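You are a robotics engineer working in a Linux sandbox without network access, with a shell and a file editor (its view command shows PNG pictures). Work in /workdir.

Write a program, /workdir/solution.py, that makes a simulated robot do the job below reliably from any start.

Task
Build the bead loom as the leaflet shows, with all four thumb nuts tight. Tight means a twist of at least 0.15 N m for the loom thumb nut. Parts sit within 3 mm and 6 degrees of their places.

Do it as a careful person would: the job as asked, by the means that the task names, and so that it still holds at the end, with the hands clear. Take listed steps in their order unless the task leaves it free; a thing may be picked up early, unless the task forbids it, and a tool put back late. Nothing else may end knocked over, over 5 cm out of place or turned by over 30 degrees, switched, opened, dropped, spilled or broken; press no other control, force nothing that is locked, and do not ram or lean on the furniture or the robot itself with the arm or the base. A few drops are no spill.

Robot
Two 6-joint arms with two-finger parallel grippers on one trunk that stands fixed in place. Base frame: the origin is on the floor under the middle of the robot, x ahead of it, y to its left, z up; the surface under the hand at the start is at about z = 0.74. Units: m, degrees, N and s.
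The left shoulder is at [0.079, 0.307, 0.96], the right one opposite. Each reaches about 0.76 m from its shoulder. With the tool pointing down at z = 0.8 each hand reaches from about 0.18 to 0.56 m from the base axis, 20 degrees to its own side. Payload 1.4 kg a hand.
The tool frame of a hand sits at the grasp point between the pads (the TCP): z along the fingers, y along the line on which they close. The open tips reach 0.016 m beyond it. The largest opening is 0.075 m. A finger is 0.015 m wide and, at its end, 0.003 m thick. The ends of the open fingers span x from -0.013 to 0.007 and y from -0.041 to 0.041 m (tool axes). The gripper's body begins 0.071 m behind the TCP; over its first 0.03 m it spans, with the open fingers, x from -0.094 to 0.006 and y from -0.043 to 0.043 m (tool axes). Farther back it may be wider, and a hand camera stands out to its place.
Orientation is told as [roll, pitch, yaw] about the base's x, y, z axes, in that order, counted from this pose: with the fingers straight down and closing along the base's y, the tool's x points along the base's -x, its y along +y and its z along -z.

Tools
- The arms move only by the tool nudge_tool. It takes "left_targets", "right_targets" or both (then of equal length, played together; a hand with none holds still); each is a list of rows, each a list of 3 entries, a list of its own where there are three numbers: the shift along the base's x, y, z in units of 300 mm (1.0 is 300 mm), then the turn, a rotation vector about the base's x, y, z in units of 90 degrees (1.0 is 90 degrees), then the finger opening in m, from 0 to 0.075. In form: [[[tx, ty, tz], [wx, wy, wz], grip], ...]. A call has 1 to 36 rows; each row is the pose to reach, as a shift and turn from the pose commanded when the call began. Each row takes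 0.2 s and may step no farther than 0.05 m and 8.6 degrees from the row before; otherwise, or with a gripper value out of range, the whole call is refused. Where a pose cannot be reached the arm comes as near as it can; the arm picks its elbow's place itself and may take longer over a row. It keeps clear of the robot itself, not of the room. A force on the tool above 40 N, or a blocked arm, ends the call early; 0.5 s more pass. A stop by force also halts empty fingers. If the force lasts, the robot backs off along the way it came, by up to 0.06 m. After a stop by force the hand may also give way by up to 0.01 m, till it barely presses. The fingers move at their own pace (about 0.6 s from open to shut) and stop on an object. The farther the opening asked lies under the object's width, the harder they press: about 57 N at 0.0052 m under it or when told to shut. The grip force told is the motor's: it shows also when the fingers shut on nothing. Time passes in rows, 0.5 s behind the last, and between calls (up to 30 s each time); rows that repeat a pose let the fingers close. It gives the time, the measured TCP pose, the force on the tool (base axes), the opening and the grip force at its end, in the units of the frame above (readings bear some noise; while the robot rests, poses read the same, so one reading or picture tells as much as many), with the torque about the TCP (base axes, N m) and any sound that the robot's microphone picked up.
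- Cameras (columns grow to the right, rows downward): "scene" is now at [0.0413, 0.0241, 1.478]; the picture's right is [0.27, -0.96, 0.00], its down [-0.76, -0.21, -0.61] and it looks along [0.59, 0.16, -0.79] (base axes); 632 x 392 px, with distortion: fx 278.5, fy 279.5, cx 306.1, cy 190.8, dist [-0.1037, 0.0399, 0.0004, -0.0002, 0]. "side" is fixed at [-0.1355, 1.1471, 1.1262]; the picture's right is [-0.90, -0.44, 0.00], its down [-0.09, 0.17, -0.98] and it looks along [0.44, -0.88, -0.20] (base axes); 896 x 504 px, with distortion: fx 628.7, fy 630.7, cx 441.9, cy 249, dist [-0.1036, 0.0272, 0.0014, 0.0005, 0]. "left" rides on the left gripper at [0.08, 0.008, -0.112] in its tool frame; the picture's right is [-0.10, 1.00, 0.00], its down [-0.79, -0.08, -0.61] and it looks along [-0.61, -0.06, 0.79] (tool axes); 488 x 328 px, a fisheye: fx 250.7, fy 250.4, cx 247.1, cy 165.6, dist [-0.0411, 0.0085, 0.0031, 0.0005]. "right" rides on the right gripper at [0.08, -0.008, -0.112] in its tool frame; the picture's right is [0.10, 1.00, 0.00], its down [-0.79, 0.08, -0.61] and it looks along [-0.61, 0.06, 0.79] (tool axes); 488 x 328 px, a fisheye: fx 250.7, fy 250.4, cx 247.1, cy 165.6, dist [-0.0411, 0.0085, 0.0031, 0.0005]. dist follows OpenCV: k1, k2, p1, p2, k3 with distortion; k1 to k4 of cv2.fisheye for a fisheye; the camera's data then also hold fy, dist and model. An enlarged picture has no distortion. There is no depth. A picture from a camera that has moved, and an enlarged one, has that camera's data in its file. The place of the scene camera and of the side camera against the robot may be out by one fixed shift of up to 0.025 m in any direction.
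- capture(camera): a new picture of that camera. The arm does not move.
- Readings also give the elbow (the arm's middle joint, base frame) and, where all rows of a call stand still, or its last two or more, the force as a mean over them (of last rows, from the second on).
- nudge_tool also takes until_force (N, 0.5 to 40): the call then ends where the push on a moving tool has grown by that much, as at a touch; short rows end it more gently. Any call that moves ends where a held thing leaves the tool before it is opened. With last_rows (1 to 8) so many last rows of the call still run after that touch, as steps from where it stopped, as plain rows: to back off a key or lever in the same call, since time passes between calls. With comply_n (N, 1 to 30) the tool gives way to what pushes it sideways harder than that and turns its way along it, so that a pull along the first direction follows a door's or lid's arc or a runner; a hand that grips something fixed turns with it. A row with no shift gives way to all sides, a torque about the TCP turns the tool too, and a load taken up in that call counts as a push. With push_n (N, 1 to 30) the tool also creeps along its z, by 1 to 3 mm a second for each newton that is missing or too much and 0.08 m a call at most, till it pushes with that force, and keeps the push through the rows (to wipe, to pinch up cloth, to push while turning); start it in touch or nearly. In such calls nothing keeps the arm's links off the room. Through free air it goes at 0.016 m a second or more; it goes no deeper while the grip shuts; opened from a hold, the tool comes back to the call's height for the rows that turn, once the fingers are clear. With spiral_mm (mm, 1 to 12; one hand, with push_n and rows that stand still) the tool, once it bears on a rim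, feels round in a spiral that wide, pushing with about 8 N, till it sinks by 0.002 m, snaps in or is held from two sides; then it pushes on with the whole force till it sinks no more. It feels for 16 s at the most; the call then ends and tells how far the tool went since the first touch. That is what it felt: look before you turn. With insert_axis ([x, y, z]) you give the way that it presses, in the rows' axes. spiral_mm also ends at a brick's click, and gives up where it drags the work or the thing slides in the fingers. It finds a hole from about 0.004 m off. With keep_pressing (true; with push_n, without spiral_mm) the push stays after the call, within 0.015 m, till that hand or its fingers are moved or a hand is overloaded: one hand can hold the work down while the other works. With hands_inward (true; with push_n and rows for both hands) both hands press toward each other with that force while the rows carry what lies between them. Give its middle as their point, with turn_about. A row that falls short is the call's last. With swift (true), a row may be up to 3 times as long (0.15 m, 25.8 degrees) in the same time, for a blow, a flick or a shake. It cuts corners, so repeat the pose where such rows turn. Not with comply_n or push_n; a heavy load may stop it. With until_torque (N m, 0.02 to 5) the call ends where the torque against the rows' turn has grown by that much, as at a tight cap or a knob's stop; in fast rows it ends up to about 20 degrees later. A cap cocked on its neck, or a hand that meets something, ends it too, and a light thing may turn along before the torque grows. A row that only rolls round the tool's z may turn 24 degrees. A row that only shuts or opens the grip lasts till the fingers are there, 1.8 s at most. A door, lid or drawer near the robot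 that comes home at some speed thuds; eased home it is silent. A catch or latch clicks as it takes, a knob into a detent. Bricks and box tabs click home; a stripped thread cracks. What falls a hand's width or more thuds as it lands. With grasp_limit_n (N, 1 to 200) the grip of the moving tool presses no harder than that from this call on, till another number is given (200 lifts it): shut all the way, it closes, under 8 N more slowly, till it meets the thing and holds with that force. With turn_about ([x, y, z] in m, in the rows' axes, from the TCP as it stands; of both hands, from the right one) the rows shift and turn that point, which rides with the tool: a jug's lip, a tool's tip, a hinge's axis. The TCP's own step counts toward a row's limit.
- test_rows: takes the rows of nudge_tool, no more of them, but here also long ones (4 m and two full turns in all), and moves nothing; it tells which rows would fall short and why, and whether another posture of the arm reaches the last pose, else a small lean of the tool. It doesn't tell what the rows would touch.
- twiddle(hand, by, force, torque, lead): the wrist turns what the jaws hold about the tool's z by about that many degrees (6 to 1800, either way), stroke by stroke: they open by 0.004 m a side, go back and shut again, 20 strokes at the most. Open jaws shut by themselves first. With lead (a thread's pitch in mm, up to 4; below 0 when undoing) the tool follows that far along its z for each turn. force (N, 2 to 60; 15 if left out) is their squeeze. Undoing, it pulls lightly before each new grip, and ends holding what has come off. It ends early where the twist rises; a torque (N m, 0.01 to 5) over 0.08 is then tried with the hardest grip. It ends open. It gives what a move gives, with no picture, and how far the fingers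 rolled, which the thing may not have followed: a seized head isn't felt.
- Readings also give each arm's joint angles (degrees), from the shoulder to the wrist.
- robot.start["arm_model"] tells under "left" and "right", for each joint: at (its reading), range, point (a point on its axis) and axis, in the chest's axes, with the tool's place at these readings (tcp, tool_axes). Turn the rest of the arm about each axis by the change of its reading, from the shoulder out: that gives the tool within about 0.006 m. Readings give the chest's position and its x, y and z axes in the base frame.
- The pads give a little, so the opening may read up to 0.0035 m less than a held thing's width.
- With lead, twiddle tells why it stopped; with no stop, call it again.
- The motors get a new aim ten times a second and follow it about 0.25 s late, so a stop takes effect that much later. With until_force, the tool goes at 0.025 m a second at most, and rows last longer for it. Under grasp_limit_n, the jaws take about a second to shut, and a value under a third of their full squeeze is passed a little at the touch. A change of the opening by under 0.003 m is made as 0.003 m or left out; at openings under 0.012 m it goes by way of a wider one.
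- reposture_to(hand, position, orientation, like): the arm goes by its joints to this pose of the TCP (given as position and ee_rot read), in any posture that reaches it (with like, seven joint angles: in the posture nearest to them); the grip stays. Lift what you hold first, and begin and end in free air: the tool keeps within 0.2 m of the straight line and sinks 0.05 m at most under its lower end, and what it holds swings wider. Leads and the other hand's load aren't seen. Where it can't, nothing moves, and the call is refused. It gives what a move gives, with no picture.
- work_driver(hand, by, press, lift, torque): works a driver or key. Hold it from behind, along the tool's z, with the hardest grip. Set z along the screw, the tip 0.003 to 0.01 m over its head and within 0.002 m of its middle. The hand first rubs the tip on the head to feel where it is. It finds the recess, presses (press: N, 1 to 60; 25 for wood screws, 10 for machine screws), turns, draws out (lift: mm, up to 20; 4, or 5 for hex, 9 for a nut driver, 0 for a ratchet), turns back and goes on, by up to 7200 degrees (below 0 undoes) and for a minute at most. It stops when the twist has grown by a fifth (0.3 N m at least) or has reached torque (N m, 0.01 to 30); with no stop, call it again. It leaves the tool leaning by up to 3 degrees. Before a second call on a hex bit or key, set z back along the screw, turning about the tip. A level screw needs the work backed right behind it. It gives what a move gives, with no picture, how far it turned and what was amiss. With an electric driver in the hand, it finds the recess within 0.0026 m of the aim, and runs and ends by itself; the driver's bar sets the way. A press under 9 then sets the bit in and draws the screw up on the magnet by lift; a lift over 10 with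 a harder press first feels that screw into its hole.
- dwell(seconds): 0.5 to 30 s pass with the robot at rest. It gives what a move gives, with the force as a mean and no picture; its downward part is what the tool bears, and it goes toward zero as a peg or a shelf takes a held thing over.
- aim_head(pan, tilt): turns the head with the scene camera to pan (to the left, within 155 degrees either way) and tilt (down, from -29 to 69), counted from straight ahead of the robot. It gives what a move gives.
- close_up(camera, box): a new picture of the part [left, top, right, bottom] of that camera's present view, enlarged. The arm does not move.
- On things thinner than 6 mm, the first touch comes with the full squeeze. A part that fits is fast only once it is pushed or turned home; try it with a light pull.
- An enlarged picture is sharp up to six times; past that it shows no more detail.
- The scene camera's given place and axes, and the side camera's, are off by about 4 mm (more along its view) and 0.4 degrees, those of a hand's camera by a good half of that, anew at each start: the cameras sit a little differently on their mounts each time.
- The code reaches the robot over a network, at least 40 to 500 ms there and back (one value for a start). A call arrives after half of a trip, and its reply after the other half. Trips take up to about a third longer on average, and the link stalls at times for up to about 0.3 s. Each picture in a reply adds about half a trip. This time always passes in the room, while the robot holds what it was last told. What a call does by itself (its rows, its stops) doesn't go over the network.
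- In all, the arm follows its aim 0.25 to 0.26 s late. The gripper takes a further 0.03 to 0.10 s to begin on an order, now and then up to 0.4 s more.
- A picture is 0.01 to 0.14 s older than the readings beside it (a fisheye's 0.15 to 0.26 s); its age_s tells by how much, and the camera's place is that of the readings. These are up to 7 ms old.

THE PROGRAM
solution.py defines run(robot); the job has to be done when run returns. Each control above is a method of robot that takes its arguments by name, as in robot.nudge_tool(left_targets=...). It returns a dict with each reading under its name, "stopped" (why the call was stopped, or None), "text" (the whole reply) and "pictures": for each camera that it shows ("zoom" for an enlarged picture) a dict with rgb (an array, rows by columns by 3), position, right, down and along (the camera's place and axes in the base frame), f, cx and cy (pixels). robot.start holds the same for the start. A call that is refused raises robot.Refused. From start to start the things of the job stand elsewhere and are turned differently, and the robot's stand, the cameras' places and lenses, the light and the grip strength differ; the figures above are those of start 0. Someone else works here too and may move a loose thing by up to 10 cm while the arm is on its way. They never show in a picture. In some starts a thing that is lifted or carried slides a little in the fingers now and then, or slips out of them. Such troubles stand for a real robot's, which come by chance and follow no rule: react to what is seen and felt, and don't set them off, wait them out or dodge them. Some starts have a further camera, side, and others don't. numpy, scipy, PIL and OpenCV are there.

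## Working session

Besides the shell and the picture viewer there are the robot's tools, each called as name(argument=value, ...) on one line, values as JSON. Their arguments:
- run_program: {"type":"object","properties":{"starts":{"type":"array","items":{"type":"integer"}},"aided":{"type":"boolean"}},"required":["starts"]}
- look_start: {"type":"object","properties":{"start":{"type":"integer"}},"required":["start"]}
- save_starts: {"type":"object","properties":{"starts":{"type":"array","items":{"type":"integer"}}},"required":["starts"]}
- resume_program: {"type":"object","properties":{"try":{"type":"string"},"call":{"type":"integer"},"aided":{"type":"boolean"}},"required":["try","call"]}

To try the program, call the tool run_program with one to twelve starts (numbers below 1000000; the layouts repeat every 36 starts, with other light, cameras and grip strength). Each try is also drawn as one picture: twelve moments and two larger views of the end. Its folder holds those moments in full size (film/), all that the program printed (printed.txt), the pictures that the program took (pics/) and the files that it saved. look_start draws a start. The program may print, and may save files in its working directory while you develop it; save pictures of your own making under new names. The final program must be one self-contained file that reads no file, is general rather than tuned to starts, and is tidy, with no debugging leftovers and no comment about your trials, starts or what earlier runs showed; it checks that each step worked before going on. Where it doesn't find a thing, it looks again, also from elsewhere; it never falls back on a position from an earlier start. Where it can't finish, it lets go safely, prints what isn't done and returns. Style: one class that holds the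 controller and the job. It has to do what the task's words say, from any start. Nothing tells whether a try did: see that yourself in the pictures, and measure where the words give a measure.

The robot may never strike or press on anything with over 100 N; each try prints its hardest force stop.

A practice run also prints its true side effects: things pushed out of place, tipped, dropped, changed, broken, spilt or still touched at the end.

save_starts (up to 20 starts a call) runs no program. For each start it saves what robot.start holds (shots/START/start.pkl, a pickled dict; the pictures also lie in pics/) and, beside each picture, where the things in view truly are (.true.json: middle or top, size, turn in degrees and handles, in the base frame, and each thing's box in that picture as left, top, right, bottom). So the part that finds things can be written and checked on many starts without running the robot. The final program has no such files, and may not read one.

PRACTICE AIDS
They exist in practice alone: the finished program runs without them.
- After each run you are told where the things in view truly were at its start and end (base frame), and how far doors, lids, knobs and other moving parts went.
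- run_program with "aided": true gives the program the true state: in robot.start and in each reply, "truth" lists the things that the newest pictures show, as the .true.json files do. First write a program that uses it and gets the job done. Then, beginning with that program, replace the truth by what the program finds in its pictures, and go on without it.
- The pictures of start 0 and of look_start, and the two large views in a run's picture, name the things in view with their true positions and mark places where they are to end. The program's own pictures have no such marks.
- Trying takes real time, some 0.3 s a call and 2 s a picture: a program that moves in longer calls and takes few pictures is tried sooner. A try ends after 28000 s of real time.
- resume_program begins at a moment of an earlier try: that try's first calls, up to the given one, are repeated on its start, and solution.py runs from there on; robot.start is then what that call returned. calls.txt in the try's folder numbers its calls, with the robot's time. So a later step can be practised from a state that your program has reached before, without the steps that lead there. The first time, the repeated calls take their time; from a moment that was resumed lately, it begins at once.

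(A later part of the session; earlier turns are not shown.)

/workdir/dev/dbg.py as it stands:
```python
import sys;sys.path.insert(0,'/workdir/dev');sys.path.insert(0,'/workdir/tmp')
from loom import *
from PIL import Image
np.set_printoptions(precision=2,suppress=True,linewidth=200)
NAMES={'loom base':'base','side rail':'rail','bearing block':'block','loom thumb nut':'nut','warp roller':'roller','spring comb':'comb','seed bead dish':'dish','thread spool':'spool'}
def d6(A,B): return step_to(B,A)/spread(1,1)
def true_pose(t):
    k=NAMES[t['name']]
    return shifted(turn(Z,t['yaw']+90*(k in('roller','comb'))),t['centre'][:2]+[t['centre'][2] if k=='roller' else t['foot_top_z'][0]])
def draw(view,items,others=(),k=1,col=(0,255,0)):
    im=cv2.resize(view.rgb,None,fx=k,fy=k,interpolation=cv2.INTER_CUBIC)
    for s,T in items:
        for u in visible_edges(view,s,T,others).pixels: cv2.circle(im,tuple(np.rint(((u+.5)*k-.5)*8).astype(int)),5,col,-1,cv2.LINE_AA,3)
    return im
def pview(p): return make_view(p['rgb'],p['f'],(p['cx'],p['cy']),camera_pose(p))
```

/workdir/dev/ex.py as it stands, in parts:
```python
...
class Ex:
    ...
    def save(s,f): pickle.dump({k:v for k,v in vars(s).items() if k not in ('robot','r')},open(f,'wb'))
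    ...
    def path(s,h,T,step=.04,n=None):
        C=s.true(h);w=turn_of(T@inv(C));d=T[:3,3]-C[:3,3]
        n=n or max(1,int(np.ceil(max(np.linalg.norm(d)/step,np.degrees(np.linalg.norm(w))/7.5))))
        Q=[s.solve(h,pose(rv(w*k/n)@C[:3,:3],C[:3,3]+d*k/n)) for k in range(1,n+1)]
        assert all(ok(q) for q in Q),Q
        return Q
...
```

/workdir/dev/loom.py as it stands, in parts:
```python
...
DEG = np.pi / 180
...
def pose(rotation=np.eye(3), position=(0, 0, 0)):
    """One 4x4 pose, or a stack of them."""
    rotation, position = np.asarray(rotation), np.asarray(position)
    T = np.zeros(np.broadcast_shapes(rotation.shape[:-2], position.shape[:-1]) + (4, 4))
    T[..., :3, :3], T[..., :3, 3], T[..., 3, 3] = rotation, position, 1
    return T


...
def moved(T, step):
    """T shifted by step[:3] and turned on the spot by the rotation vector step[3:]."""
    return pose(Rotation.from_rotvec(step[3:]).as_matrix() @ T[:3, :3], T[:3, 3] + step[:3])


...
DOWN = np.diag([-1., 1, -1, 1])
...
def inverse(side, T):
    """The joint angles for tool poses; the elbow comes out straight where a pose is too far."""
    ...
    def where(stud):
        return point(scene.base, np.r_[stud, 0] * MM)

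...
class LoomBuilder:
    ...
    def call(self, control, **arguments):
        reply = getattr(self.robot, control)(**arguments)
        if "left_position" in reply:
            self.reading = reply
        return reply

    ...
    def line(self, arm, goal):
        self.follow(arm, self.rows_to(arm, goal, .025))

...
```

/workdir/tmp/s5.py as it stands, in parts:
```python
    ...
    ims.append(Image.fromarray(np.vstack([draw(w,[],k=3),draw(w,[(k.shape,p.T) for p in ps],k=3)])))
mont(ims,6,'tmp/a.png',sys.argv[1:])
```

run_program(starts=[0,1,3,4,5,6,7,8])

```text
start 0: the program ran to its end; ended at 1724 s after 818 calls; force stops 0; side effects: none; picture: runs/020_start0/film.png
truly, at the start (base frame, m): loom base middle [0.513, -0.018, 0.788], turned -90.0 degrees; side rail middle [0.463, 0.194, 0.772], turned 0.0 degrees; warp roller middle [0.528, 0.252, 0.764], turned -90.0 degrees; spring comb middle [0.301, 0.24, 0.76], turned -178.0 degrees; side rail middle [0.476, -0.229, 0.772], turned -175.0 degrees; warp roller middle [0.627, -0.315, 0.761], turned -50.0 degrees; spring comb middle [0.377, -0.288, 0.77], turned -90.0 degrees; bearing block middle [0.541, 0.413, 0.746], turned 92.0 degrees; bearing block middle [0.587, 0.343, 0.756], turned -162.0 degrees; bearing block middle [0.47, -0.364, 0.756], turned -90.0 degrees; bearing block middle [0.526, -0.364, 0.756], turned -90.0 degrees; thread spool middle [0.365, -0.146, 0.766], turned -11.0 degrees; seed bead dish middle [0.288, 0.098, 0.75], turned -58.0 degrees; loom thumb nut middle [0.345, 0.352, 0.757], turned -59.0 degrees; loom thumb nut middle [0.358, 0.262, 0.757], turned 79.0 degrees; loom thumb nut middle [0.353, -0.358, 0.757], turned 0.0 degrees
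truly, at the end (base frame, m): loom base middle [0.449, -0.004, 0.788], turned -90.0 degrees; side rail middle [0.437, -0.004, 0.788], turned -90.0 degrees; warp roller middle [0.48, 0.108, 0.789], turned -90.0 degrees; spring comb middle [0.479, 0.048, 0.798], turned -90.0 degrees; side rail middle [0.521, -0.004, 0.788], turned -90.0 degrees; warp roller middle [0.48, -0.115, 0.789], turned -90.0 degrees; spring comb middle [0.478, -0.056, 0.798], turned -90.0 degrees; bearing block middle [0.521, 0.108, 0.808], turned -90.0 degrees; bearing block middle [0.438, 0.108, 0.808], turned 90.0 degrees; bearing block middle [0.437, -0.115, 0.808], turned -90.0 degrees; bearing block middle [0.52, -0.116, 0.808], turned 90.0 degrees; thread spool middle [0.389, 0.036, 0.782], turned -16.0 degrees; seed bead dish middle [0.389, -0.04, 0.776], turned 136.0 degrees; loom thumb nut middle [0.521, 0.09, 0.821], turned -124.0 degrees; loom thumb nut middle [0.437, 0.09, 0.821], turned -61.0 degrees; loom thumb nut middle [0.437, -0.098, 0.821], turned -14.0 degrees
Setback: the spool does not lie as it was seen
The loom is built and its four nuts are tight.

start 1: the program ran to its end; ended at 1564 s after 907 calls; force stops 0; side effects: none; picture: runs/020_start1/film.png
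truly, at the start (base frame, m): loom base middle [0.513, -0.018, 0.788], turned -90.0 degrees; side rail middle [0.463, 0.194, 0.772], turned 0.0 degrees; warp roller middle [0.563, 0.247, 0.763], turned 82.0 degrees; spring comb middle [0.377, 0.252, 0.77], turned -90.0 degrees; side rail middle [0.463, -0.23, 0.772], turned 0.0 degrees; warp roller middle [0.586, -0.282, 0.763], turned -87.0 degrees; spring comb middle [0.377, -0.288, 0.77], turned -90.0 degrees; bearing block middle [0.435, 0.38, 0.753], turned -143.0 degrees; bearing block middle [0.556, 0.363, 0.756], turned 30.0 degrees; bearing block middle [0.483, -0.332, 0.756], turned -81.0 degrees; bearing block middle [0.595, -0.373, 0.756], turned -103.0 degrees; thread spool middle [0.358, -0.173, 0.766], turned -90.0 degrees; seed bead dish middle [0.361, 0.102, 0.76], turned -90.0 degrees; loom thumb nut middle [0.287, 0.389, 0.747], turned 6.0 degrees; loom thumb nut middle [0.289, 0.266, 0.747], turned 161.0 degrees; loom thumb nut middle [0.353, -0.358, 0.757], turned 0.0 degrees
truly, at the end (base frame, m): loom base middle [0.44, 0.016, 0.788], turned -89.0 degrees; side rail middle [0.512, 0.018, 0.788], turned -89.0 degrees; warp roller middle [0.466, 0.128, 0.789], turned 91.0 degrees; spring comb middle [0.469, 0.069, 0.798], turned -89.0 degrees; side rail middle [0.428, 0.016, 0.788], turned 91.0 degrees; warp roller middle [0.474, -0.095, 0.789], turned -89.0 degrees; spring comb middle [0.47, -0.035, 0.798], turned -89.0 degrees; bearing block middle [0.426, 0.128, 0.808], turned 92.0 degrees; bearing block middle [0.509, 0.13, 0.808], turned -89.0 degrees; bearing block middle [0.515, -0.094, 0.808], turned 91.0 degrees; bearing block middle [0.43, -0.096, 0.808], turned -89.0 degrees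; thread spool middle [0.38, 0.055, 0.782], turned 77.0 degrees; seed bead dish middle [0.381, -0.021, 0.776], turned -102.0 degrees; loom thumb nut middle [0.51, 0.112, 0.821], turned 81.0 degrees; loom thumb nut middle [0.426, 0.11, 0.821], turned 63.0 degrees; loom thumb nut middle [0.43, -0.078, 0.821], turned -33.0 degrees
The loom is built and its four nuts are tight.

start 3: the program ran to its end; ended at 1625 s after 820 calls; force stops 0; side effects: none; picture: runs/020_start3/film.png
truly, at the start (base frame, m): loom base middle [0.58, 0.021, 0.788], turned 100.0 degrees; side rail middle [0.513, 0.244, 0.772], turned 0.0 degrees; warp roller middle [0.66, 0.42, 0.763], turned -20.0 degrees; spring comb middle [0.441, 0.33, 0.77], turned -38.0 degrees; side rail middle [0.513, -0.18, 0.772], turned 0.0 degrees; warp roller middle [0.672, -0.226, 0.762], turned 89.0 degrees; spring comb middle [0.427, -0.238, 0.77], turned -90.0 degrees; bearing block middle [0.662, 0.293, 0.756], turned 53.0 degrees; bearing block middle [0.524, 0.351, 0.756], turned 18.0 degrees; bearing block middle [0.52, -0.314, 0.756], turned -90.0 degrees; bearing block middle [0.62, -0.315, 0.756], turned -128.0 degrees; thread spool middle [0.408, -0.123, 0.766], turned -90.0 degrees; seed bead dish middle [0.369, 0.19, 0.76], turned 31.0 degrees; loom thumb nut middle [0.409, 0.435, 0.75], turned -4.0 degrees; loom thumb nut middle [0.341, 0.42, 0.747], turned -93.0 degrees; loom thumb nut middle [0.403, -0.308, 0.757], turned 0.0 degrees
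truly, at the end (base frame, m): loom base middle [0.462, 0.004, 0.788], turned 90.0 degrees; side rail middle [0.39, 0.004, 0.788], turned -90.0 degrees; warp roller middle [0.433, 0.116, 0.789], turned -90.0 degrees; spring comb middle [0.433, 0.056, 0.798], turned -90.0 degrees; side rail middle [0.474, 0.004, 0.788], turned 90.0 degrees; warp roller middle [0.433, -0.108, 0.789], turned 90.0 degrees; spring comb middle [0.432, -0.048, 0.798], turned -90.0 degrees; bearing block middle [0.39, 0.116, 0.808], turned 90.0 degrees; bearing block middle [0.474, 0.116, 0.808], turned -90.0 degrees; bearing block middle [0.474, -0.108, 0.808], turned -90.0 degrees; bearing block middle [0.39, -0.108, 0.808], turned -90.0 degrees; thread spool middle [0.461, -0.407, 0.756], turned -135.0 degrees; seed bead dish middle [0.369, 0.19, 0.76], turned 31.0 degrees; loom thumb nut middle [0.438, 0.088, 0.773], turned -27.0 degrees; loom thumb nut middle [0.474, 0.098, 0.821], turned -25.0 degrees; loom thumb nut middle [0.474, -0.09, 0.821], turned 146.0 degrees
Setback: the block does not go into its place
Setback: the fingers did not close on the block as expected
Setback: there is no way to take the nut
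Setback: there is no way to take the nut
Setback: there is no way to take the nut
Setback: there is no way to take the nut
Setback: there is no way to take the nut

start 4: the program ran to its end; ended at 1339 s after 776 calls; force stops 0; side effects: none; picture: runs/020_start4/film.png
truly, at the start (base frame, m): loom base middle [0.513, -0.018, 0.788], turned -90.0 degrees; side rail middle [0.473, 0.209, 0.772], turned -179.0 degrees; warp roller middle [0.528, 0.252, 0.764], turned -90.0 degrees; spring comb middle [0.377, 0.252, 0.77], turned -90.0 degrees; side rail middle [0.419, -0.227, 0.772], turned -176.0 degrees; warp roller middle [0.603, -0.274, 0.764], turned -177.0 degrees; spring comb middle [0.377, -0.288, 0.77], turned -90.0 degrees; bearing block middle [0.617, 0.301, 0.755], turned -23.0 degrees; bearing block middle [0.511, 0.37, 0.756], turned 64.0 degrees; bearing block middle [0.47, -0.364, 0.756], turned -90.0 degrees; bearing block middle [0.604, -0.368, 0.756], turned 7.0 degrees; thread spool middle [0.358, -0.173, 0.766], turned -90.0 degrees; seed bead dish middle [0.282, 0.163, 0.75], turned -166.0 degrees; loom thumb nut middle [0.399, 0.38, 0.75], turned -18.0 degrees; loom thumb nut middle [0.315, 0.327, 0.757], turned 129.0 degrees; loom thumb nut middle [0.353, -0.358, 0.757], turned 0.0 degrees
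truly, at the end (base frame, m): loom base middle [0.408, 0.029, 0.788], turned -89.0 degrees; side rail middle [0.396, 0.029, 0.788], turned 91.0 degrees; warp roller middle [0.437, 0.141, 0.789], turned -89.0 degrees; spring comb middle [0.437, 0.082, 0.798], turned -89.0 degrees; side rail middle [0.48, 0.031, 0.788], turned -89.0 degrees; warp roller middle [0.442, -0.082, 0.789], turned -89.0 degrees; spring comb middle [0.439, -0.022, 0.798], turned -89.0 degrees; bearing block middle [0.394, 0.14, 0.808], turned -90.0 degrees; bearing block middle [0.478, 0.142, 0.808], turned -89.0 degrees; bearing block middle [0.483, -0.082, 0.808], turned -88.0 degrees; bearing block middle [0.398, -0.084, 0.808], turned 91.0 degrees; thread spool middle [0.358, -0.173, 0.766], turned -90.0 degrees; seed bead dish middle [0.282, 0.163, 0.75], turned -166.0 degrees; loom thumb nut middle [0.392, 0.102, 0.811], turned 168.0 degrees; loom thumb nut middle [0.478, 0.125, 0.821], turned -39.0 degrees; loom thumb nut middle [0.398, -0.065, 0.821], turned 0.0 degrees
Setback: the fingers met something on their way to the block
Setback: the nut left the fingers
Setback: there is no way to take the nut
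Setback: there is no way to take the nut
Setback: there is no way to take the nut
Setback: there is no way to take the nut
Setback: there is no way to take the nut

start 5: the program ran to its end; ended at 1909 s after 945 calls; force stops 0; side effects: none; picture: runs/020_start5/film.png
truly, at the start (base frame, m): loom base middle [0.661, 0.074, 0.787], turned 92.0 degrees; side rail middle [0.563, 0.294, 0.772], turned 0.0 degrees; warp roller middle [0.717, 0.424, 0.763], turned -90.0 degrees; spring comb middle [0.477, 0.352, 0.77], turned -90.0 degrees; side rail middle [0.563, -0.13, 0.772], turned 0.0 degrees; warp roller middle [0.689, -0.176, 0.763], turned -83.0 degrees; spring comb middle [0.477, -0.188, 0.77], turned -90.0 degrees; bearing block middle [0.652, 0.506, 0.746], turned -173.0 degrees; bearing block middle [0.572, 0.514, 0.746], turned -31.0 degrees; bearing block middle [0.566, -0.255, 0.756], turned -145.0 degrees; bearing block middle [0.701, -0.248, 0.756], turned 72.0 degrees; thread spool middle [0.461, -0.026, 0.766], turned 122.0 degrees; seed bead dish middle [0.461, 0.202, 0.76], turned -90.0 degrees; loom thumb nut middle [0.481, 0.504, 0.747], turned 58.0 degrees; loom thumb nut middle [0.381, 0.306, 0.747], turned -94.0 degrees; loom thumb nut middle [0.453, -0.258, 0.757], turned 0.0 degrees
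truly, at the end (base frame, m): loom base middle [0.459, 0.064, 0.787], turned 91.0 degrees; side rail middle [0.471, 0.063, 0.788], turned -89.0 degrees; warp roller middle [0.428, 0.175, 0.787], turned -90.0 degrees; spring comb middle [0.428, 0.114, 0.796], turned -89.0 degrees; side rail middle [0.387, 0.062, 0.786], turned 91.0 degrees; warp roller middle [0.432, -0.049, 0.787], turned -89.0 degrees; spring comb middle [0.43, 0.01, 0.797], turned -89.0 degrees; bearing block middle [0.385, 0.174, 0.805], turned 91.0 degrees; bearing block middle [0.47, 0.176, 0.807], turned -89.0 degrees; bearing block middle [0.473, -0.048, 0.807], turned -89.0 degrees; bearing block middle [0.389, -0.05, 0.806], turned 91.0 degrees; thread spool middle [0.453, -0.359, 0.756], turned 32.0 degrees; seed bead dish middle [0.468, 0.422, 0.76], turned -121.0 degrees; loom thumb nut middle [0.412, 0.155, 0.774], turned 34.0 degrees; loom thumb nut middle [0.469, 0.158, 0.82], turned -96.0 degrees; loom thumb nut middle [0.388, -0.032, 0.818], turned 27.0 degrees
Setback: the block does not go into its place
Setback: the block does not go into its place
Setback: there is no way to take the nut
Setback: there is no way to take the nut
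Setback: there is no way to take the nut
Setback: there is no way to take the nut
Setback: there is no way to take the nut

start 6: the program ran to its end; ended at 1637 s after 866 calls; force stops 0; side effects: none; picture: runs/020_start6/film.png
truly, at the start (base frame, m): loom base middle [0.613, 0.032, 0.788], turned -90.0 degrees; side rail middle [0.563, 0.244, 0.772], turned 0.0 degrees; warp roller middle [0.565, 0.463, 0.754], turned -107.0 degrees; spring comb middle [0.44, 0.451, 0.761], turned -133.0 degrees; side rail middle [0.563, -0.18, 0.772], turned 0.0 degrees; warp roller middle [0.628, -0.238, 0.764], turned -90.0 degrees; spring comb middle [0.477, -0.238, 0.77], turned -90.0 degrees; bearing block middle [0.532, 0.209, 0.756], turned 1.0 degrees; bearing block middle [0.698, 0.367, 0.756], turned 77.0 degrees; bearing block middle [0.57, -0.314, 0.756], turned -90.0 degrees; bearing block middle [0.699, -0.314, 0.756], turned 127.0 degrees; thread spool middle [0.475, -0.117, 0.766], turned 48.0 degrees; seed bead dish middle [0.383, 0.169, 0.75], turned -56.0 degrees; loom thumb nut middle [0.452, 0.144, 0.757], turned 54.0 degrees; loom thumb nut middle [0.457, 0.327, 0.757], turned 165.0 degrees; loom thumb nut middle [0.453, -0.308, 0.757], turned 0.0 degrees
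truly, at the end (base frame, m): loom base middle [0.438, -0.002, 0.787], turned -89.0 degrees; side rail middle [0.425, -0.002, 0.787], turned -89.0 degrees; warp roller middle [0.466, 0.11, 0.788], turned -90.0 degrees; spring comb middle [0.466, 0.05, 0.797], turned -90.0 degrees; side rail middle [0.51, -0.002, 0.789], turned 91.0 degrees; warp roller middle [0.469, -0.114, 0.788], turned -89.0 degrees; spring comb middle [0.467, -0.054, 0.797], turned -90.0 degrees; bearing block middle [0.508, 0.11, 0.808], turned -89.0 degrees; bearing block middle [0.424, 0.109, 0.806], turned 91.0 degrees; bearing block middle [0.51, -0.114, 0.808], turned -89.0 degrees; bearing block middle [0.426, -0.114, 0.806], turned 91.0 degrees; thread spool middle [0.378, 0.037, 0.779], turned -41.0 degrees; seed bead dish middle [0.378, -0.04, 0.773], turned 169.0 degrees; loom thumb nut middle [0.424, 0.092, 0.819], turned 41.0 degrees; loom thumb nut middle [0.508, 0.093, 0.821], turned -47.0 degrees; loom thumb nut middle [0.51, -0.095, 0.821], turned 42.0 degrees
Setback: the roller does not lie as it was seen
The loom is built and its four nuts are tight.

start 7: the program ran to its end; ended at 1574 s after 871 calls; force stops 0; side effects: none; picture: runs/020_start7/film.png
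truly, at the start (base frame, m): loom base middle [0.563, -0.018, 0.788], turned -90.0 degrees; side rail middle [0.513, 0.194, 0.772], turned 0.0 degrees; warp roller middle [0.578, 0.252, 0.764], turned -90.0 degrees; spring comb middle [0.345, 0.283, 0.761], turned -14.0 degrees; side rail middle [0.513, -0.23, 0.772], turned 0.0 degrees; warp roller middle [0.578, -0.288, 0.764], turned -90.0 degrees; spring comb middle [0.427, -0.288, 0.77], turned -90.0 degrees; bearing block middle [0.594, 0.409, 0.746], turned 69.0 degrees; bearing block middle [0.653, 0.368, 0.756], turned 45.0 degrees; bearing block middle [0.51, -0.382, 0.756], turned 89.0 degrees; bearing block middle [0.645, -0.355, 0.756], turned -167.0 degrees; thread spool middle [0.432, -0.126, 0.766], turned 149.0 degrees; seed bead dish middle [0.43, 0.087, 0.76], turned 83.0 degrees; loom thumb nut middle [0.399, 0.386, 0.747], turned 77.0 degrees; loom thumb nut middle [0.434, 0.308, 0.757], turned -151.0 degrees; loom thumb nut middle [0.403, -0.358, 0.757], turned 0.0 degrees
truly, at the end (base frame, m): loom base middle [0.432, 0.004, 0.788], turned -88.0 degrees; side rail middle [0.504, 0.006, 0.788], turned -88.0 degrees; warp roller middle [0.459, 0.116, 0.789], turned -88.0 degrees; spring comb middle [0.461, 0.056, 0.798], turned -88.0 degrees; side rail middle [0.42, 0.003, 0.788], turned 92.0 degrees; warp roller middle [0.466, -0.107, 0.789], turned -88.0 degrees; spring comb middle [0.464, -0.047, 0.798], turned -88.0 degrees; bearing block middle [0.5, 0.118, 0.808], turned -88.0 degrees; bearing block middle [0.425, -0.109, 0.808], turned -87.0 degrees; bearing block middle [0.508, -0.105, 0.808], turned -88.0 degrees; bearing block middle [0.417, 0.115, 0.808], turned -89.0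 degrees; thread spool middle [0.371, 0.041, 0.782], turned -43.0 degrees; seed bead dish middle [0.374, -0.035, 0.776], turned 56.0 degrees; loom thumb nut middle [0.417, 0.097, 0.821], turned -91.0 degrees; loom thumb nut middle [0.5, 0.1, 0.821], turned -120.0 degrees; loom thumb nut middle [0.424, -0.091, 0.821], turned 135.0 degrees
The loom is built and its four nuts are tight.

start 8: the program ran to its end; ended at 1084 s after 570 calls; force stops 0; side effects: none; picture: runs/020_start8/film.png
truly, at the start (base frame, m): loom base middle [0.613, -0.018, 0.788], turned -90.0 degrees; side rail middle [0.563, 0.194, 0.772], turned 0.0 degrees; warp roller middle [0.628, 0.252, 0.764], turned -90.0 degrees; spring comb middle [0.511, 0.317, 0.77], turned -58.0 degrees; side rail middle [0.533, -0.237, 0.772], turned -174.0 degrees; warp roller middle [0.628, -0.288, 0.764], turned -90.0 degrees; spring comb middle [0.477, -0.288, 0.77], turned -90.0 degrees; bearing block middle [0.733, 0.223, 0.746], turned 83.0 degrees; bearing block middle [0.65, 0.385, 0.749], turned -177.0 degrees; bearing block middle [0.57, -0.364, 0.756], turned -90.0 degrees; bearing block middle [0.718, -0.364, 0.755], turned 164.0 degrees; thread spool middle [0.478, -0.146, 0.766], turned 96.0 degrees; seed bead dish middle [0.461, 0.102, 0.76], turned -90.0 degrees; loom thumb nut middle [0.402, 0.117, 0.747], turned -36.0 degrees; loom thumb nut middle [0.384, 0.34, 0.747], turned 100.0 degrees; loom thumb nut middle [0.453, -0.358, 0.757], turned 0.0 degrees
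truly, at the end (base frame, m): loom base middle [0.441, 0.009, 0.787], turned -90.0 degrees; side rail middle [0.512, 0.009, 0.789], turned -90.0 degrees; warp roller middle [0.472, 0.12, 0.788], turned -90.0 degrees; spring comb middle [0.47, 0.061, 0.797], turned -90.0 degrees; side rail middle [0.429, 0.009, 0.787], turned -90.0 degrees; warp roller middle [0.471, -0.103, 0.788], turned -90.0 degrees; spring comb middle [0.47, -0.043, 0.797], turned -90.0 degrees; bearing block middle [0.524, 0.114, 0.809], turned 91.0 degrees; bearing block middle [0.665, 0.386, 0.749], turned -177.0 degrees; bearing block middle [0.512, -0.103, 0.808], turned -91.0 degrees; bearing block middle [0.428, -0.103, 0.806], turned -90.0 degrees; thread spool middle [0.444, -0.472, 0.756], turned -160.0 degrees; seed bead dish middle [0.462, 0.428, 0.75], turned 0.0 degrees; loom thumb nut middle [0.506, 0.247, 0.757], turned -36.0 degrees; loom thumb nut middle [0.384, 0.34, 0.747], turned 100.0 degrees; loom thumb nut middle [0.453, -0.358, 0.757], turned 0.0 degrees
Setback: the fingers met something on their way to the block
Setback: the block does not go into its place
Setback: the block does not lie as it was seen
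Setback: the block does not lie as it was seen
Setback: the fingers met something on their way to the block
Setback: the fingers met something on their way to the block
Setback: the fingers met something on their way to the block
```

```bash
cd /workdir; python3 tmp/lg.py 020; grep END runs/020*/log.txt
```

```text
== 0 t=1720: spo~R <44 near s0.08 -0 0 0 0 0 0> !!44 the spool does not lie as it was seen!! {52 gone [(spool)] new [spool[353 -87 750. ]m1.01]} spo~R rai0R rai1L rol0L rol1R com1R com0L blo1R blo0L <299 world s0.58 -1 4 -2 2 0 -0> blo3R blo2L <376 spiral+> nut1R T1#13 nut0L T0#14 nut3R T3#13 nut2L T2#13 dis0L <765 near s0.58 -1 -0 -1 -0 3 0> spo0R
== 1 t=1563: dis~L rai0L rai1R rol0L rol1R com0L com1R blo0L blo1R <315 spiral+> blo2L <345 spiral-> <355 spiral-> <368 spiral-> blo3R <398 held s0.52 -1 0 -0 0 2 -0> <405 spiral+> nut0L T0#13 nut1R T1#14 nut3R <638 spiral-> T3#14 nut2L <747 spiral-> <759 spiral-> T2#13 dis0L <850 world s0.55 -1 2 -4 -0 -1 -0> spo0R
== 3 t=1551: spo~R rai1R rai0L rol1L <143 world s0.52 5 3 -2 -0 1 -0> rol0R com0R com1L <253 spiral+> blo2R blo3L <314 spiral-> <328 spiral-> <341 spiral-> <353 spiral-> !!356 the block does not go into its place!! blo3L <370 near s0.56 0 -1 -1 -2 -1 -0> !!373 the fingers did not close on the block as expected!! {382 gone [(block)] new [block[555 403 750]m0.95]} blo3L <404 spiral+> blo0R blo1L <455 held s0.5 -2 -0 -0 0 1 -0> nut2R T2#13 nut3L T3#14 nut0R T0#13 nut1L <778 spiral+> {790 gone [(nut, 1)] new [nut[411  95 765]m0.88]} !!790 there is no way to take the nut!! !!796 there is no way to take the nut!! !!802 there is no way to take the nut!! !!808 there is no way to take the nut!! !!814 there is no way to take the nut!!
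== 4 t=1271: {65 gone [(nut)] new [nut[420.  363 749]m0.78]} rai0R <75 world s0.58 -3 -0 -5 -0 -0 -0> <82 spiral-> rai1L rol0L rol1R <170 spiral-> <172 held s0.32 -1 -0 -1 0 2 0> com0L com1R blo0L blo1R blo3R <303 held s0.48 -2 0 -1 -0 -0 -0> <305 held s0.49 -2 0 -1 -0 -0 -0> blo2L !!327 the fingers met something on their way to the block!! blo2L nut1R T1#13 nut0L <476 spiral-> T0#14 nut3R <586 spiral-> T3#14 nut2L <686 stop  {} stopped in row 6 (left hand): the held thing left the tool; > !!686 the nut left the fingers!! {693 new [nut[407 471 754. ]m0.73]} nut~L(c7) {719 gone [(nut)] new [nut[430 255 760]m0.84]} nut2L <734 spiral+> {746 gone [(nut, 2)] new [nut[436  96 765]m0.71]} !!746 there is no way to take the nut!! {752 gone [(nut)] new [nut[436  96 765]m0.71]} !!752 there is no way to take the nut!! {758 gone [(nut)] new [nut[436  96 765]m0.71]} !!758 there is no way to take the nut!! {764 gone [(nut)] new [nut[436  96 765]m0.71]} !!764 there is no way to take the nut!! {770 gone [(nut)] new [nut[436  96 765]m0.71]} !!770 there is no way to take the nut!! {776 gone [(nut)] new [nut[436  96 765]m0.71]}
== 5 t=1857: dis~L spo~R rai1L <127 spiral+> rai0R <161 spiral-> <163 held s0.43 3 -0 3 -0 2 -0> rol0R <195 spiral+> rol1L(c4) com1L com0R blo2R blo3L blo0L <372 spiral-> <385 spiral+> <394 spiral+> <407 spiral+> <409 held s0.29 -1 -0 -0 -0 1 -0> !!410 the block does not go into its place!! blo0R blo1L(c3) <471 spiral-> <484 spiral-> <497 spiral-> <510 spiral-> !!513 the block does not go into its place!! blo1L(c4) <527 world s0.5 4 -1 -1 0 -0 -0> nut3L T3#14 nut2R T2#13 nut0R T0#13 nut~L(c9) {872 gone [(nut)] new [nut[473.  306.  760]m0.84]} nut1L(c4) <903 spiral+> {915 gone [(nut, 1)] new [nut[416 156 775]m0.72]} !!915 there is no way to take the nut!! {921 gone [(nut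)] new [nut[416 156 775]m0.71]} !!921 there is no way to take the nut!! {927 gone [(nut)] new [nut[416 156 775]m0.71]} !!927 there is no way to take the nut!! {933 gone [(nut)] new [nut[416 156 775]m0.71]} !!933 there is no way to take the nut!! {939 gone [(nut)] new [nut[416 156 775]m0.72]} !!939 there is no way to take the nut!! {945 gone [(nut)] new [nut[416 156 775]m0.71]}
== 6 t=1635: spo~R nut~L dis~L rai0R rai1L rol0L rol1R <220 near s0.08 -1 1 -0 0 0 -1> !!220 the roller does not lie as it was seen!! {228 gone [(roller)] new [roller[ 635 -180  764]m0.95]} rol1R com0L com1R blo0L blo1R blo2L blo3R(c3) nut0L T0#14 nut1R T1#13 nut2L T2#14 nut3R T3#14 dis0L spo0R <847 held s0.51 -2 -0 -1 -0 -0 -0> <849 held s0.52 -2 -0 -1 -0 -0 -0> <854 spiral+> <856 held s0.52 -3 -0 -0 -0 -0 0>
== 7 t=1573: spo~R dis~L rai0L <128 spiral+> <141 spiral+> <154 spiral+> rai1R rol1R rol0L com0L <253 held s0.47 2 0 1 -0 -1 0> <255 held s0.48 2 0 1 -0 -1 0> <262 held s0.49 2 0 1 0 -1 0> com1R blo1R blo0L blo2R <358 world s0.55 3 0 -6 -0 -1 -0> <373 held s0.42 -4 0 -1 -0 1 0> <383 spiral+> blo3L nut0L T0#13 nut1R T1#14 nut3R <636 held s0.49 -3 -0 -1 0 -0 0> T3#13 nut2L <737 spiral+> T2#13 dis0L spo0R
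== 8 t=1082: spo~R dis~L <77 world s0.51 -2 6 -3 1 0 0> nut~L rai0L <142 world s0.56 -0 -4 1 -0 -0 -0> <152 spiral+> <154 held s0.39 0 0 -1 -0 2 0> rai1R rol0L rol1R com0L com1R blo1R <336 spiral-> blo0L(c4) !!356 the fingers met something on their way to the block!! blo0L(c6) blo3R(c4) <418 spiral-> <430 spiral-> <444 spiral+> <457 spiral+> !!460 the block does not go into its place!! {472 gone [(block)] new [block[579 112 750]m0.79]} blo2L <474 near s0.1 2 1 0 0 0 -1> !!474 the block does not lie as it was seen!! blo2L <484 near s0.1 2 2 0 -0 -0 -0> !!484 the block does not lie as it was seen!! {492 gone [(block)] new [block[ 735 -370  747]m0.90]} blo3R(c6) <514 spiral+> blo~L(c14) !!531 the fingers met something on their way to the block!! blo~L(c15) !!546 the fingers met something on their way to the block!! {554 gone [(block)] new [block[675.  369 749]m0.83]} blo~L(c16) !!562 the fingers met something on their way to the block!! {570 gone [(block)] new [block[681 370 749. ]m0.84]}
runs/020_start0/log.txt:[818] END 247 MB 196 s cpu
runs/020_start1/log.txt:[907] END 242 MB 185 s cpu
runs/020_start3/log.txt:[820] END 243 MB 245 s cpu
runs/020_start4/log.txt:[776] END 244 MB 241 s cpu
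runs/020_start5/log.txt:[945] END 245 MB 237 s cpu
runs/020_start6/log.txt:[866] END 287 MB 218 s cpu
runs/020_start7/log.txt:[871] END 244 MB 197 s cpu
runs/020_start8/log.txt:[570] END 286 MB 233 s cpu
```

```bash
cd /workdir && awk -F'[][]' '$2>=762 && $2<=790' runs/020_start3/log.txt | cut -c1-420; awk -F'[][]' '$2>=720 && $2<=746' runs/020_start4/log.txt | cut -c1-420;  awk -F'[][]' '$2>=885 && $2<=915' runs/020_start5/log.txt | cut -c1-420
```

```text
[763]   held s0.58 n56 [-0.1 -0.1  0.3  0.  -0.   0. ]
[763]   world s0.46 n163 [ 2.8 -3.2  4.  -1.  -0.1 -0.1]
[763]   near s0.43 n39 [-3.5  0.5  0.1 -0.6  0.   0.5]
[765]   settle 2 [-0.3  0.4 -0.3  0.1 -0.1 -0.1]
[766]   feel 2.0 [ 1.7  1.9  2.   0.3 -0.3  0.2] [0.2, -0.2, 0.3]
[767]   settle 1 [ 0.2  0.8 -0.1  0.   0.   0.1]
[768]   shut [0.0198]
[771]   held s0.53 n39 [-1.2 -0.  -0.4  0.  -0.1 -0. ]
[771]   world s0.46 n213 [ 1.2 -1.1  0.9  0.1 -0.1  0.2]
[773]   held s0.57 n39 [-1.2  0.  -0.4  0.  -0.  -0. ]
[773]   world s0.45 n197 [ 0.2  0.6 -0.  -0.1  0.1  0.1]
[776]   settle 3 [ 0.1  0.4 -0.2 -0.1 -0.   0.2]
[777]   feel 6.4 [ 3.4 -3.   6.4 -0.6 -1.3  0.2] [1.4, 0.4, 0.5]
[778]   stop {'push_n': 5, 'spiral_mm': 6, 'insert_axis': [-0.015237513640968887, 9.543548961924354e-05, -0.9998838977951934]} stopped in row 2 (left hand): it sank and bears again, or is
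[778]   spiral ["left joints allow a turn about the tool's z of: [150.0, -90.0]", 'the left tool went since the first touch: [0.0046, -0.0041, -0.008]', 'stopped in row 2 (left hand): it sank and bears again, or is held from two sides; the commanded pose is now the measured one']
[779]   feel 0.4 [ 0.   0.2  0.4  0.  -0.  -0. ] [-1.4, -0.6, 1.4]
[780]   held s0.45 n38 [-1.6 -0.1 -0.2  0.  -0.5  0.1]
[780]   world s0.46 n174 [-0.2  0.4  0.4 -0.  -0.2  0.4]
[790] SURVEY t 1551 16 base [436.9  12.1 749.8] [ 1.   0.  90.3] gone [('nut', 1)] new ['nut[411.9  95.3 765.8]m0.88']
[790] SETBACK RuntimeError('there is no way to take the nut')
[721]   world s0.52 n287 [-2.6  1.8  1.  -0.2  0.4  0.1]
[721]   near s0.48 n39 [ 0.5  0.1  0.1 -0.3  0.4 -0.2]
[723]   settle 2 [-0.9 -0.2 -0.1 -0.1  0.1 -0.3]
[724]   feel 0.4 [-0.5 -1.3  0.4 -0.   0.4  0.1] [-0.2, -0.3, 0.6]
[724]   settle 0 [-0.5 -1.3  0.4 -0.   0.4  0.1]
[725]   shut [0.0198]
[728]   held s0.46 n46 [-0.4 -0.  -0.2  0.  -0.6  0. ]
[728]   world s0.41 n186 [-1.1 -1.9  0.3  0.5  0.3 -0.5]
[730]   held s0.48 n46 [-0.4 -0.  -0.2  0.  -0.6  0. ]
[730]   world s0.40 n170 [ 0.6 -1.7  0.5  0.4  0.2  0.1]
[732]   settle 2 [ 0.2  0.  -0.5  0.  -0.   0.1]
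[733]   feel 8.4 [ 1.  -2.4  8.4 -1.7 -0.3 -0.5] [-0.5, 0.8, 3.9]
[734]   stop {'push_n': 5, 'spiral_mm': 6, 'insert_axis': [0.006777175953794726, -0.003675147651752258, -0.9999702811463093]} stopped in row 2 (left hand): it sank and bears again, or is
[734]   spiral ["left joints allow a turn about the tool's z of: [50.0, -200.0]", 'the left tool went since the first touch: [0.0051, -0.0056, -0.0111]', 'stopped in row 2 (left hand): it sank and bears again, or is held from two sides; the commanded pose is now the measured one']
[735]   feel 0.2 [ 0.2  0.3  0.2  0.1 -0.  -0. ] [0.3, 0.6, 0.4]
[736]   held s0.30 n46 [-0.6  0.1 -0.2 -0.  -0.2 -0. ]
[736]   world s0.39 n152 [ 0.1  0.9 -0.2  0.  -0.1  0.4]
[746] SURVEY t 1271 16 base [431.3  20.  749.5] [  0.5  -0.2 -88.7] gone [('nut', 2)] new ['nut[436.5  96.5 765.5]m0.71']
[746] SETBACK RuntimeError('there is no way to take the nut')
[886]   held s0.45 n45 [ 1.2 -0.   0.1  0.  -0.2 -0. ]
[886]   world s0.46 n168 [-0.2 -0.2  0.1  0.1  0.1  0. ]
[891]   settle 5 [ 1.2 -0.3  0.3  0.1 -0.3 -0.2]
[892]   feel 5.5 [ 1.6 -3.   5.3 -1.7 -0.2  0.1] [0.4, 0.0, 2.4]
[893]   held s0.45 n44 [ 1.2 -0.1  0.1  0.1 -0.1 -0. ]
[893]   world s0.47 n158 [-0.2  0.  -0.4  0.  -0.2  0.1]
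[896]   held s0.45 n45 [ 1.2 -0.   0.1  0.  -0.3 -0. ]
[896]   world s0.49 n152 [ 0.8  0.8  0.4 -0.   0.3  0.1]
[901]   settle 5 [0.3 0.8 0.  0.  0.  0. ]
[902]   feel 8.6 [-0.6 -2.9  8.8 -1.7  0.1 -0. ] [-1.6, 0.1, 4.6]
[903]   stop {'push_n': 5, 'spiral_mm': 6, 'insert_axis': [0.015321183323494806, 0.0046648511413855415, -0.9998717420276457]} stopped in row 2 (left hand): it sank and bears again, or is
[903]   spiral ["left joints allow a turn about the tool's z of: [30.0, -210.0]", 'the left tool went since the first touch: [0.0047, -0.0051, -0.0118]', 'stopped in row 2 (left hand): it sank and bears again, or is held from two sides; the commanded pose is now the measured one']
[904]   feel 0.3 [ 0.2  0.4  0.3  0.  -0.1 -0. ] [0.0, 0.7, 1.3]
[905]   held s0.30 n45 [ 0.9  0.   0.2 -0.   0.3 -0. ]
[905]   world s0.44 n155 [-0.1 -0.4  0.   0.1 -0.2 -0. ]
[915] SURVEY t 1857 16 base [470.2  61.6 748.3] [-0.9 -0.3 90.7] gone [('nut', 1)] new ['nut[416.1 156.5 775.1]m0.72']
[915] SETBACK RuntimeError('there is no way to take the nut')
```

View /workdir/runs/020_start0/film.png

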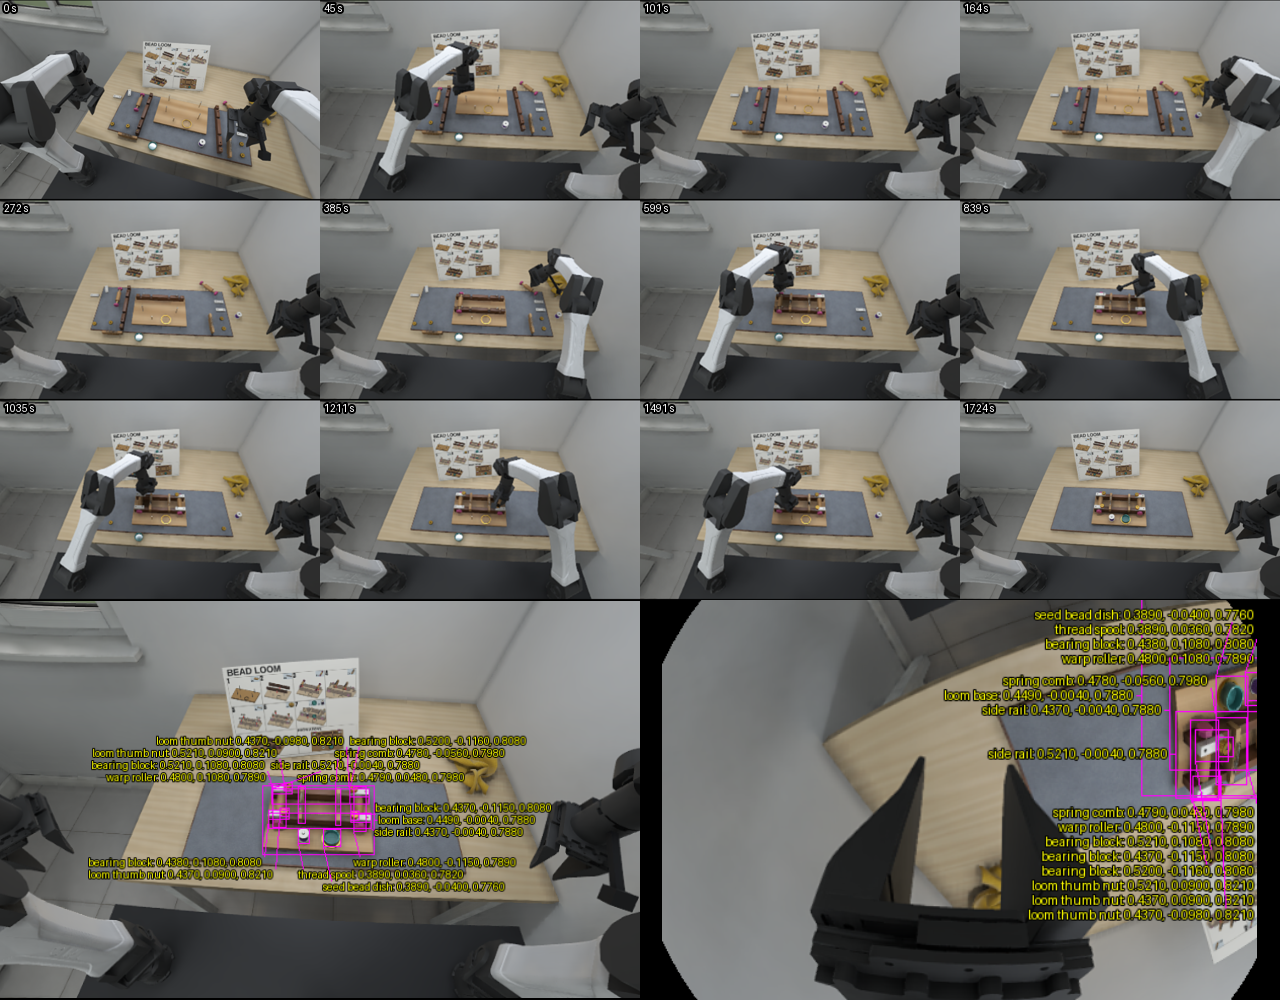

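```bash
cd /workdir && export OMP_NUM_THREADS=1 OPENBLAS_NUM_THREADS=1 && cat > tmp/m1.py <<'E'
import sys;sys.path.insert(0,'dev')
from dbg import *
import glob,pickle
out=[]
for d in sorted(glob.glob('runs/020_start*')):
    n=int(d.split('start')[1]);M=np.loadtxt(d+'/motion.txt');cmd={};lastq={};ok={}
    for r in M:
        c,side,stop,load,rows=r[:5].astype(int)
        T=pose(Rotation.from_euler('xyz',r[14:17],degrees=True).as_matrix(),r[11:14])@DOWN;q=inverse(side,T)
        if side not in cmd:
            s0=pickle.load(open(f'shots/{n}/start.pkl','rb'));nm='left' if side>0 else 'right'
            cmd[side]=pose(Rotation.from_euler('xyz',s0[nm+'_ee_rot'],degrees=True).as_matrix(),s0[nm+'_position'])@DOWN;lastq[side]=inverse(side,cmd[side]);ok[side]=0
        a0=inverse(side,cmd[side])
        if stop: cmd[side]=T;ok[side]+=1
        else: cmd[side]=moved(cmd[side],np.r_[r[5:8]*.3,r[8:11]*90*DEG])
        a=inverse(side,cmd[side])
        out.append(np.r_[n,c,side,stop,load,rows,ok[side],q,q-lastq[side],a-q,a-a0,r[17:20]]);lastq[side]=q
D=np.array(out);np.save('tmp/motion.npy',D)
import matplotlib;matplotlib.use('Agg');import matplotlib.pyplot as plt
fig,ax=plt.subplots(4,6,figsize=(20,12))
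for i,(n,side) in enumerate(((0,1),(0,-1),(1,1),(5,1))):
    d=D[(D[:,0]==n)&(D[:,2]==side)&(D[:,3]==0)]
    for j in range(6):
        dq=d[:,13+j];ax[i,j].scatter(d[:,1],d[:,19+j],c=np.where(dq>.15,'r',np.where(dq<-.15,'b','g')),s=8);ax[i,j].grid();ax[i,j].set_ylim(np.median(d[:,19+j])+np.array([-1.5,1.5]))
plt.tight_layout();plt.savefig('tmp/a.png',dpi=80)
E
python3 tmp/m1.py
```

```text
Traceback (most recent call last):
  File "/workdir/tmp/m1.py", line 19, in <module>
    import matplotlib;matplotlib.use('Agg');import matplotlib.pyplot as plt
    ^^^^^^^^^^^^^^^^^
ModuleNotFoundError: No module named 'matplotlib'
```

```bash
cd /workdir && export OMP_NUM_THREADS=1 OPENBLAS_NUM_THREADS=1 && cat > dev/plot.py <<'E'
import numpy as np,cv2
from PIL import Image
def panel(x,y,c=None,w=330,h=250,title='',yl=None,line=False):
    im=np.full((h,w,3),255,np.uint8);x=np.asarray(x,float);y=np.asarray(y,float)
    x0,x1=x.min(),x.max()+1e-9;y0,y1=yl if yl is not None else (y.min(),y.max()+1e-9)
    P=lambda a,b:(int(35+(a-x0)/(x1-x0)*(w-45)),int(h-18-(b-y0)/(y1-y0)*(h-36)))
    st=10**np.floor(np.log10((y1-y0)/2.5));st*=[1,2,5][int(np.searchsorted([7,15],(y1-y0)/st))]
    for g in np.arange(np.ceil(y0/st)*st,y1,st):
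        cv2.line(im,P(x0,g),P(x1,g),(215,215,215),1);cv2.putText(im,f'{g+0:.3g}' if abs(g)>1e-9 else '0',(0,P(x0,g)[1]+3),0,.33,(0,0,0))
    cv2.putText(im,f'{x0:.3g}',(30,h-3),0,.35,(0,0,0));cv2.putText(im,f'{x1:.3g}',(w-40,h-3),0,.35,(0,0,0));cv2.putText(im,title,(40,11),0,.4,(0,0,0))
    C=dict(r=(230,0,0),g=(0,170,0),b=(0,0,255),k=(0,0,0),m=(200,0,200))
    for i,(a,b) in enumerate(zip(x,y)):
        cv2.circle(im,P(a,b),1,C['k' if c is None else c[i]],-1)
        if line and i: cv2.line(im,P(x[i-1],y[i-1]),P(a,b),(150,150,150),1)
    return im
def save(rows,f='/workdir/tmp/a.png'): Image.fromarray(np.vstack([np.hstack(r) for r in rows])).save(f)
E
python3 - <<'E'
import sys;sys.path.insert(0,'dev')
from plot import *
D=np.load('tmp/motion.npy');R=[]
for n,side in ((0,1),(0,-1),(1,1),(5,1)):
    d=D[(D[:,0]==n)&(D[:,2]==side)&(D[:,3]==0)]
    R.append([panel(d[:,1],d[:,19+j],np.where(d[:,13+j]>.15,'r',np.where(d[:,13+j]<-.15,'b','g')),w=270,yl=np.median(d[:,19+j])+np.array([-1.2,1.2]),title=f'{n} {side} j{j}') for j in range(6)])
save(R)
E
```

```text
(no output)
```

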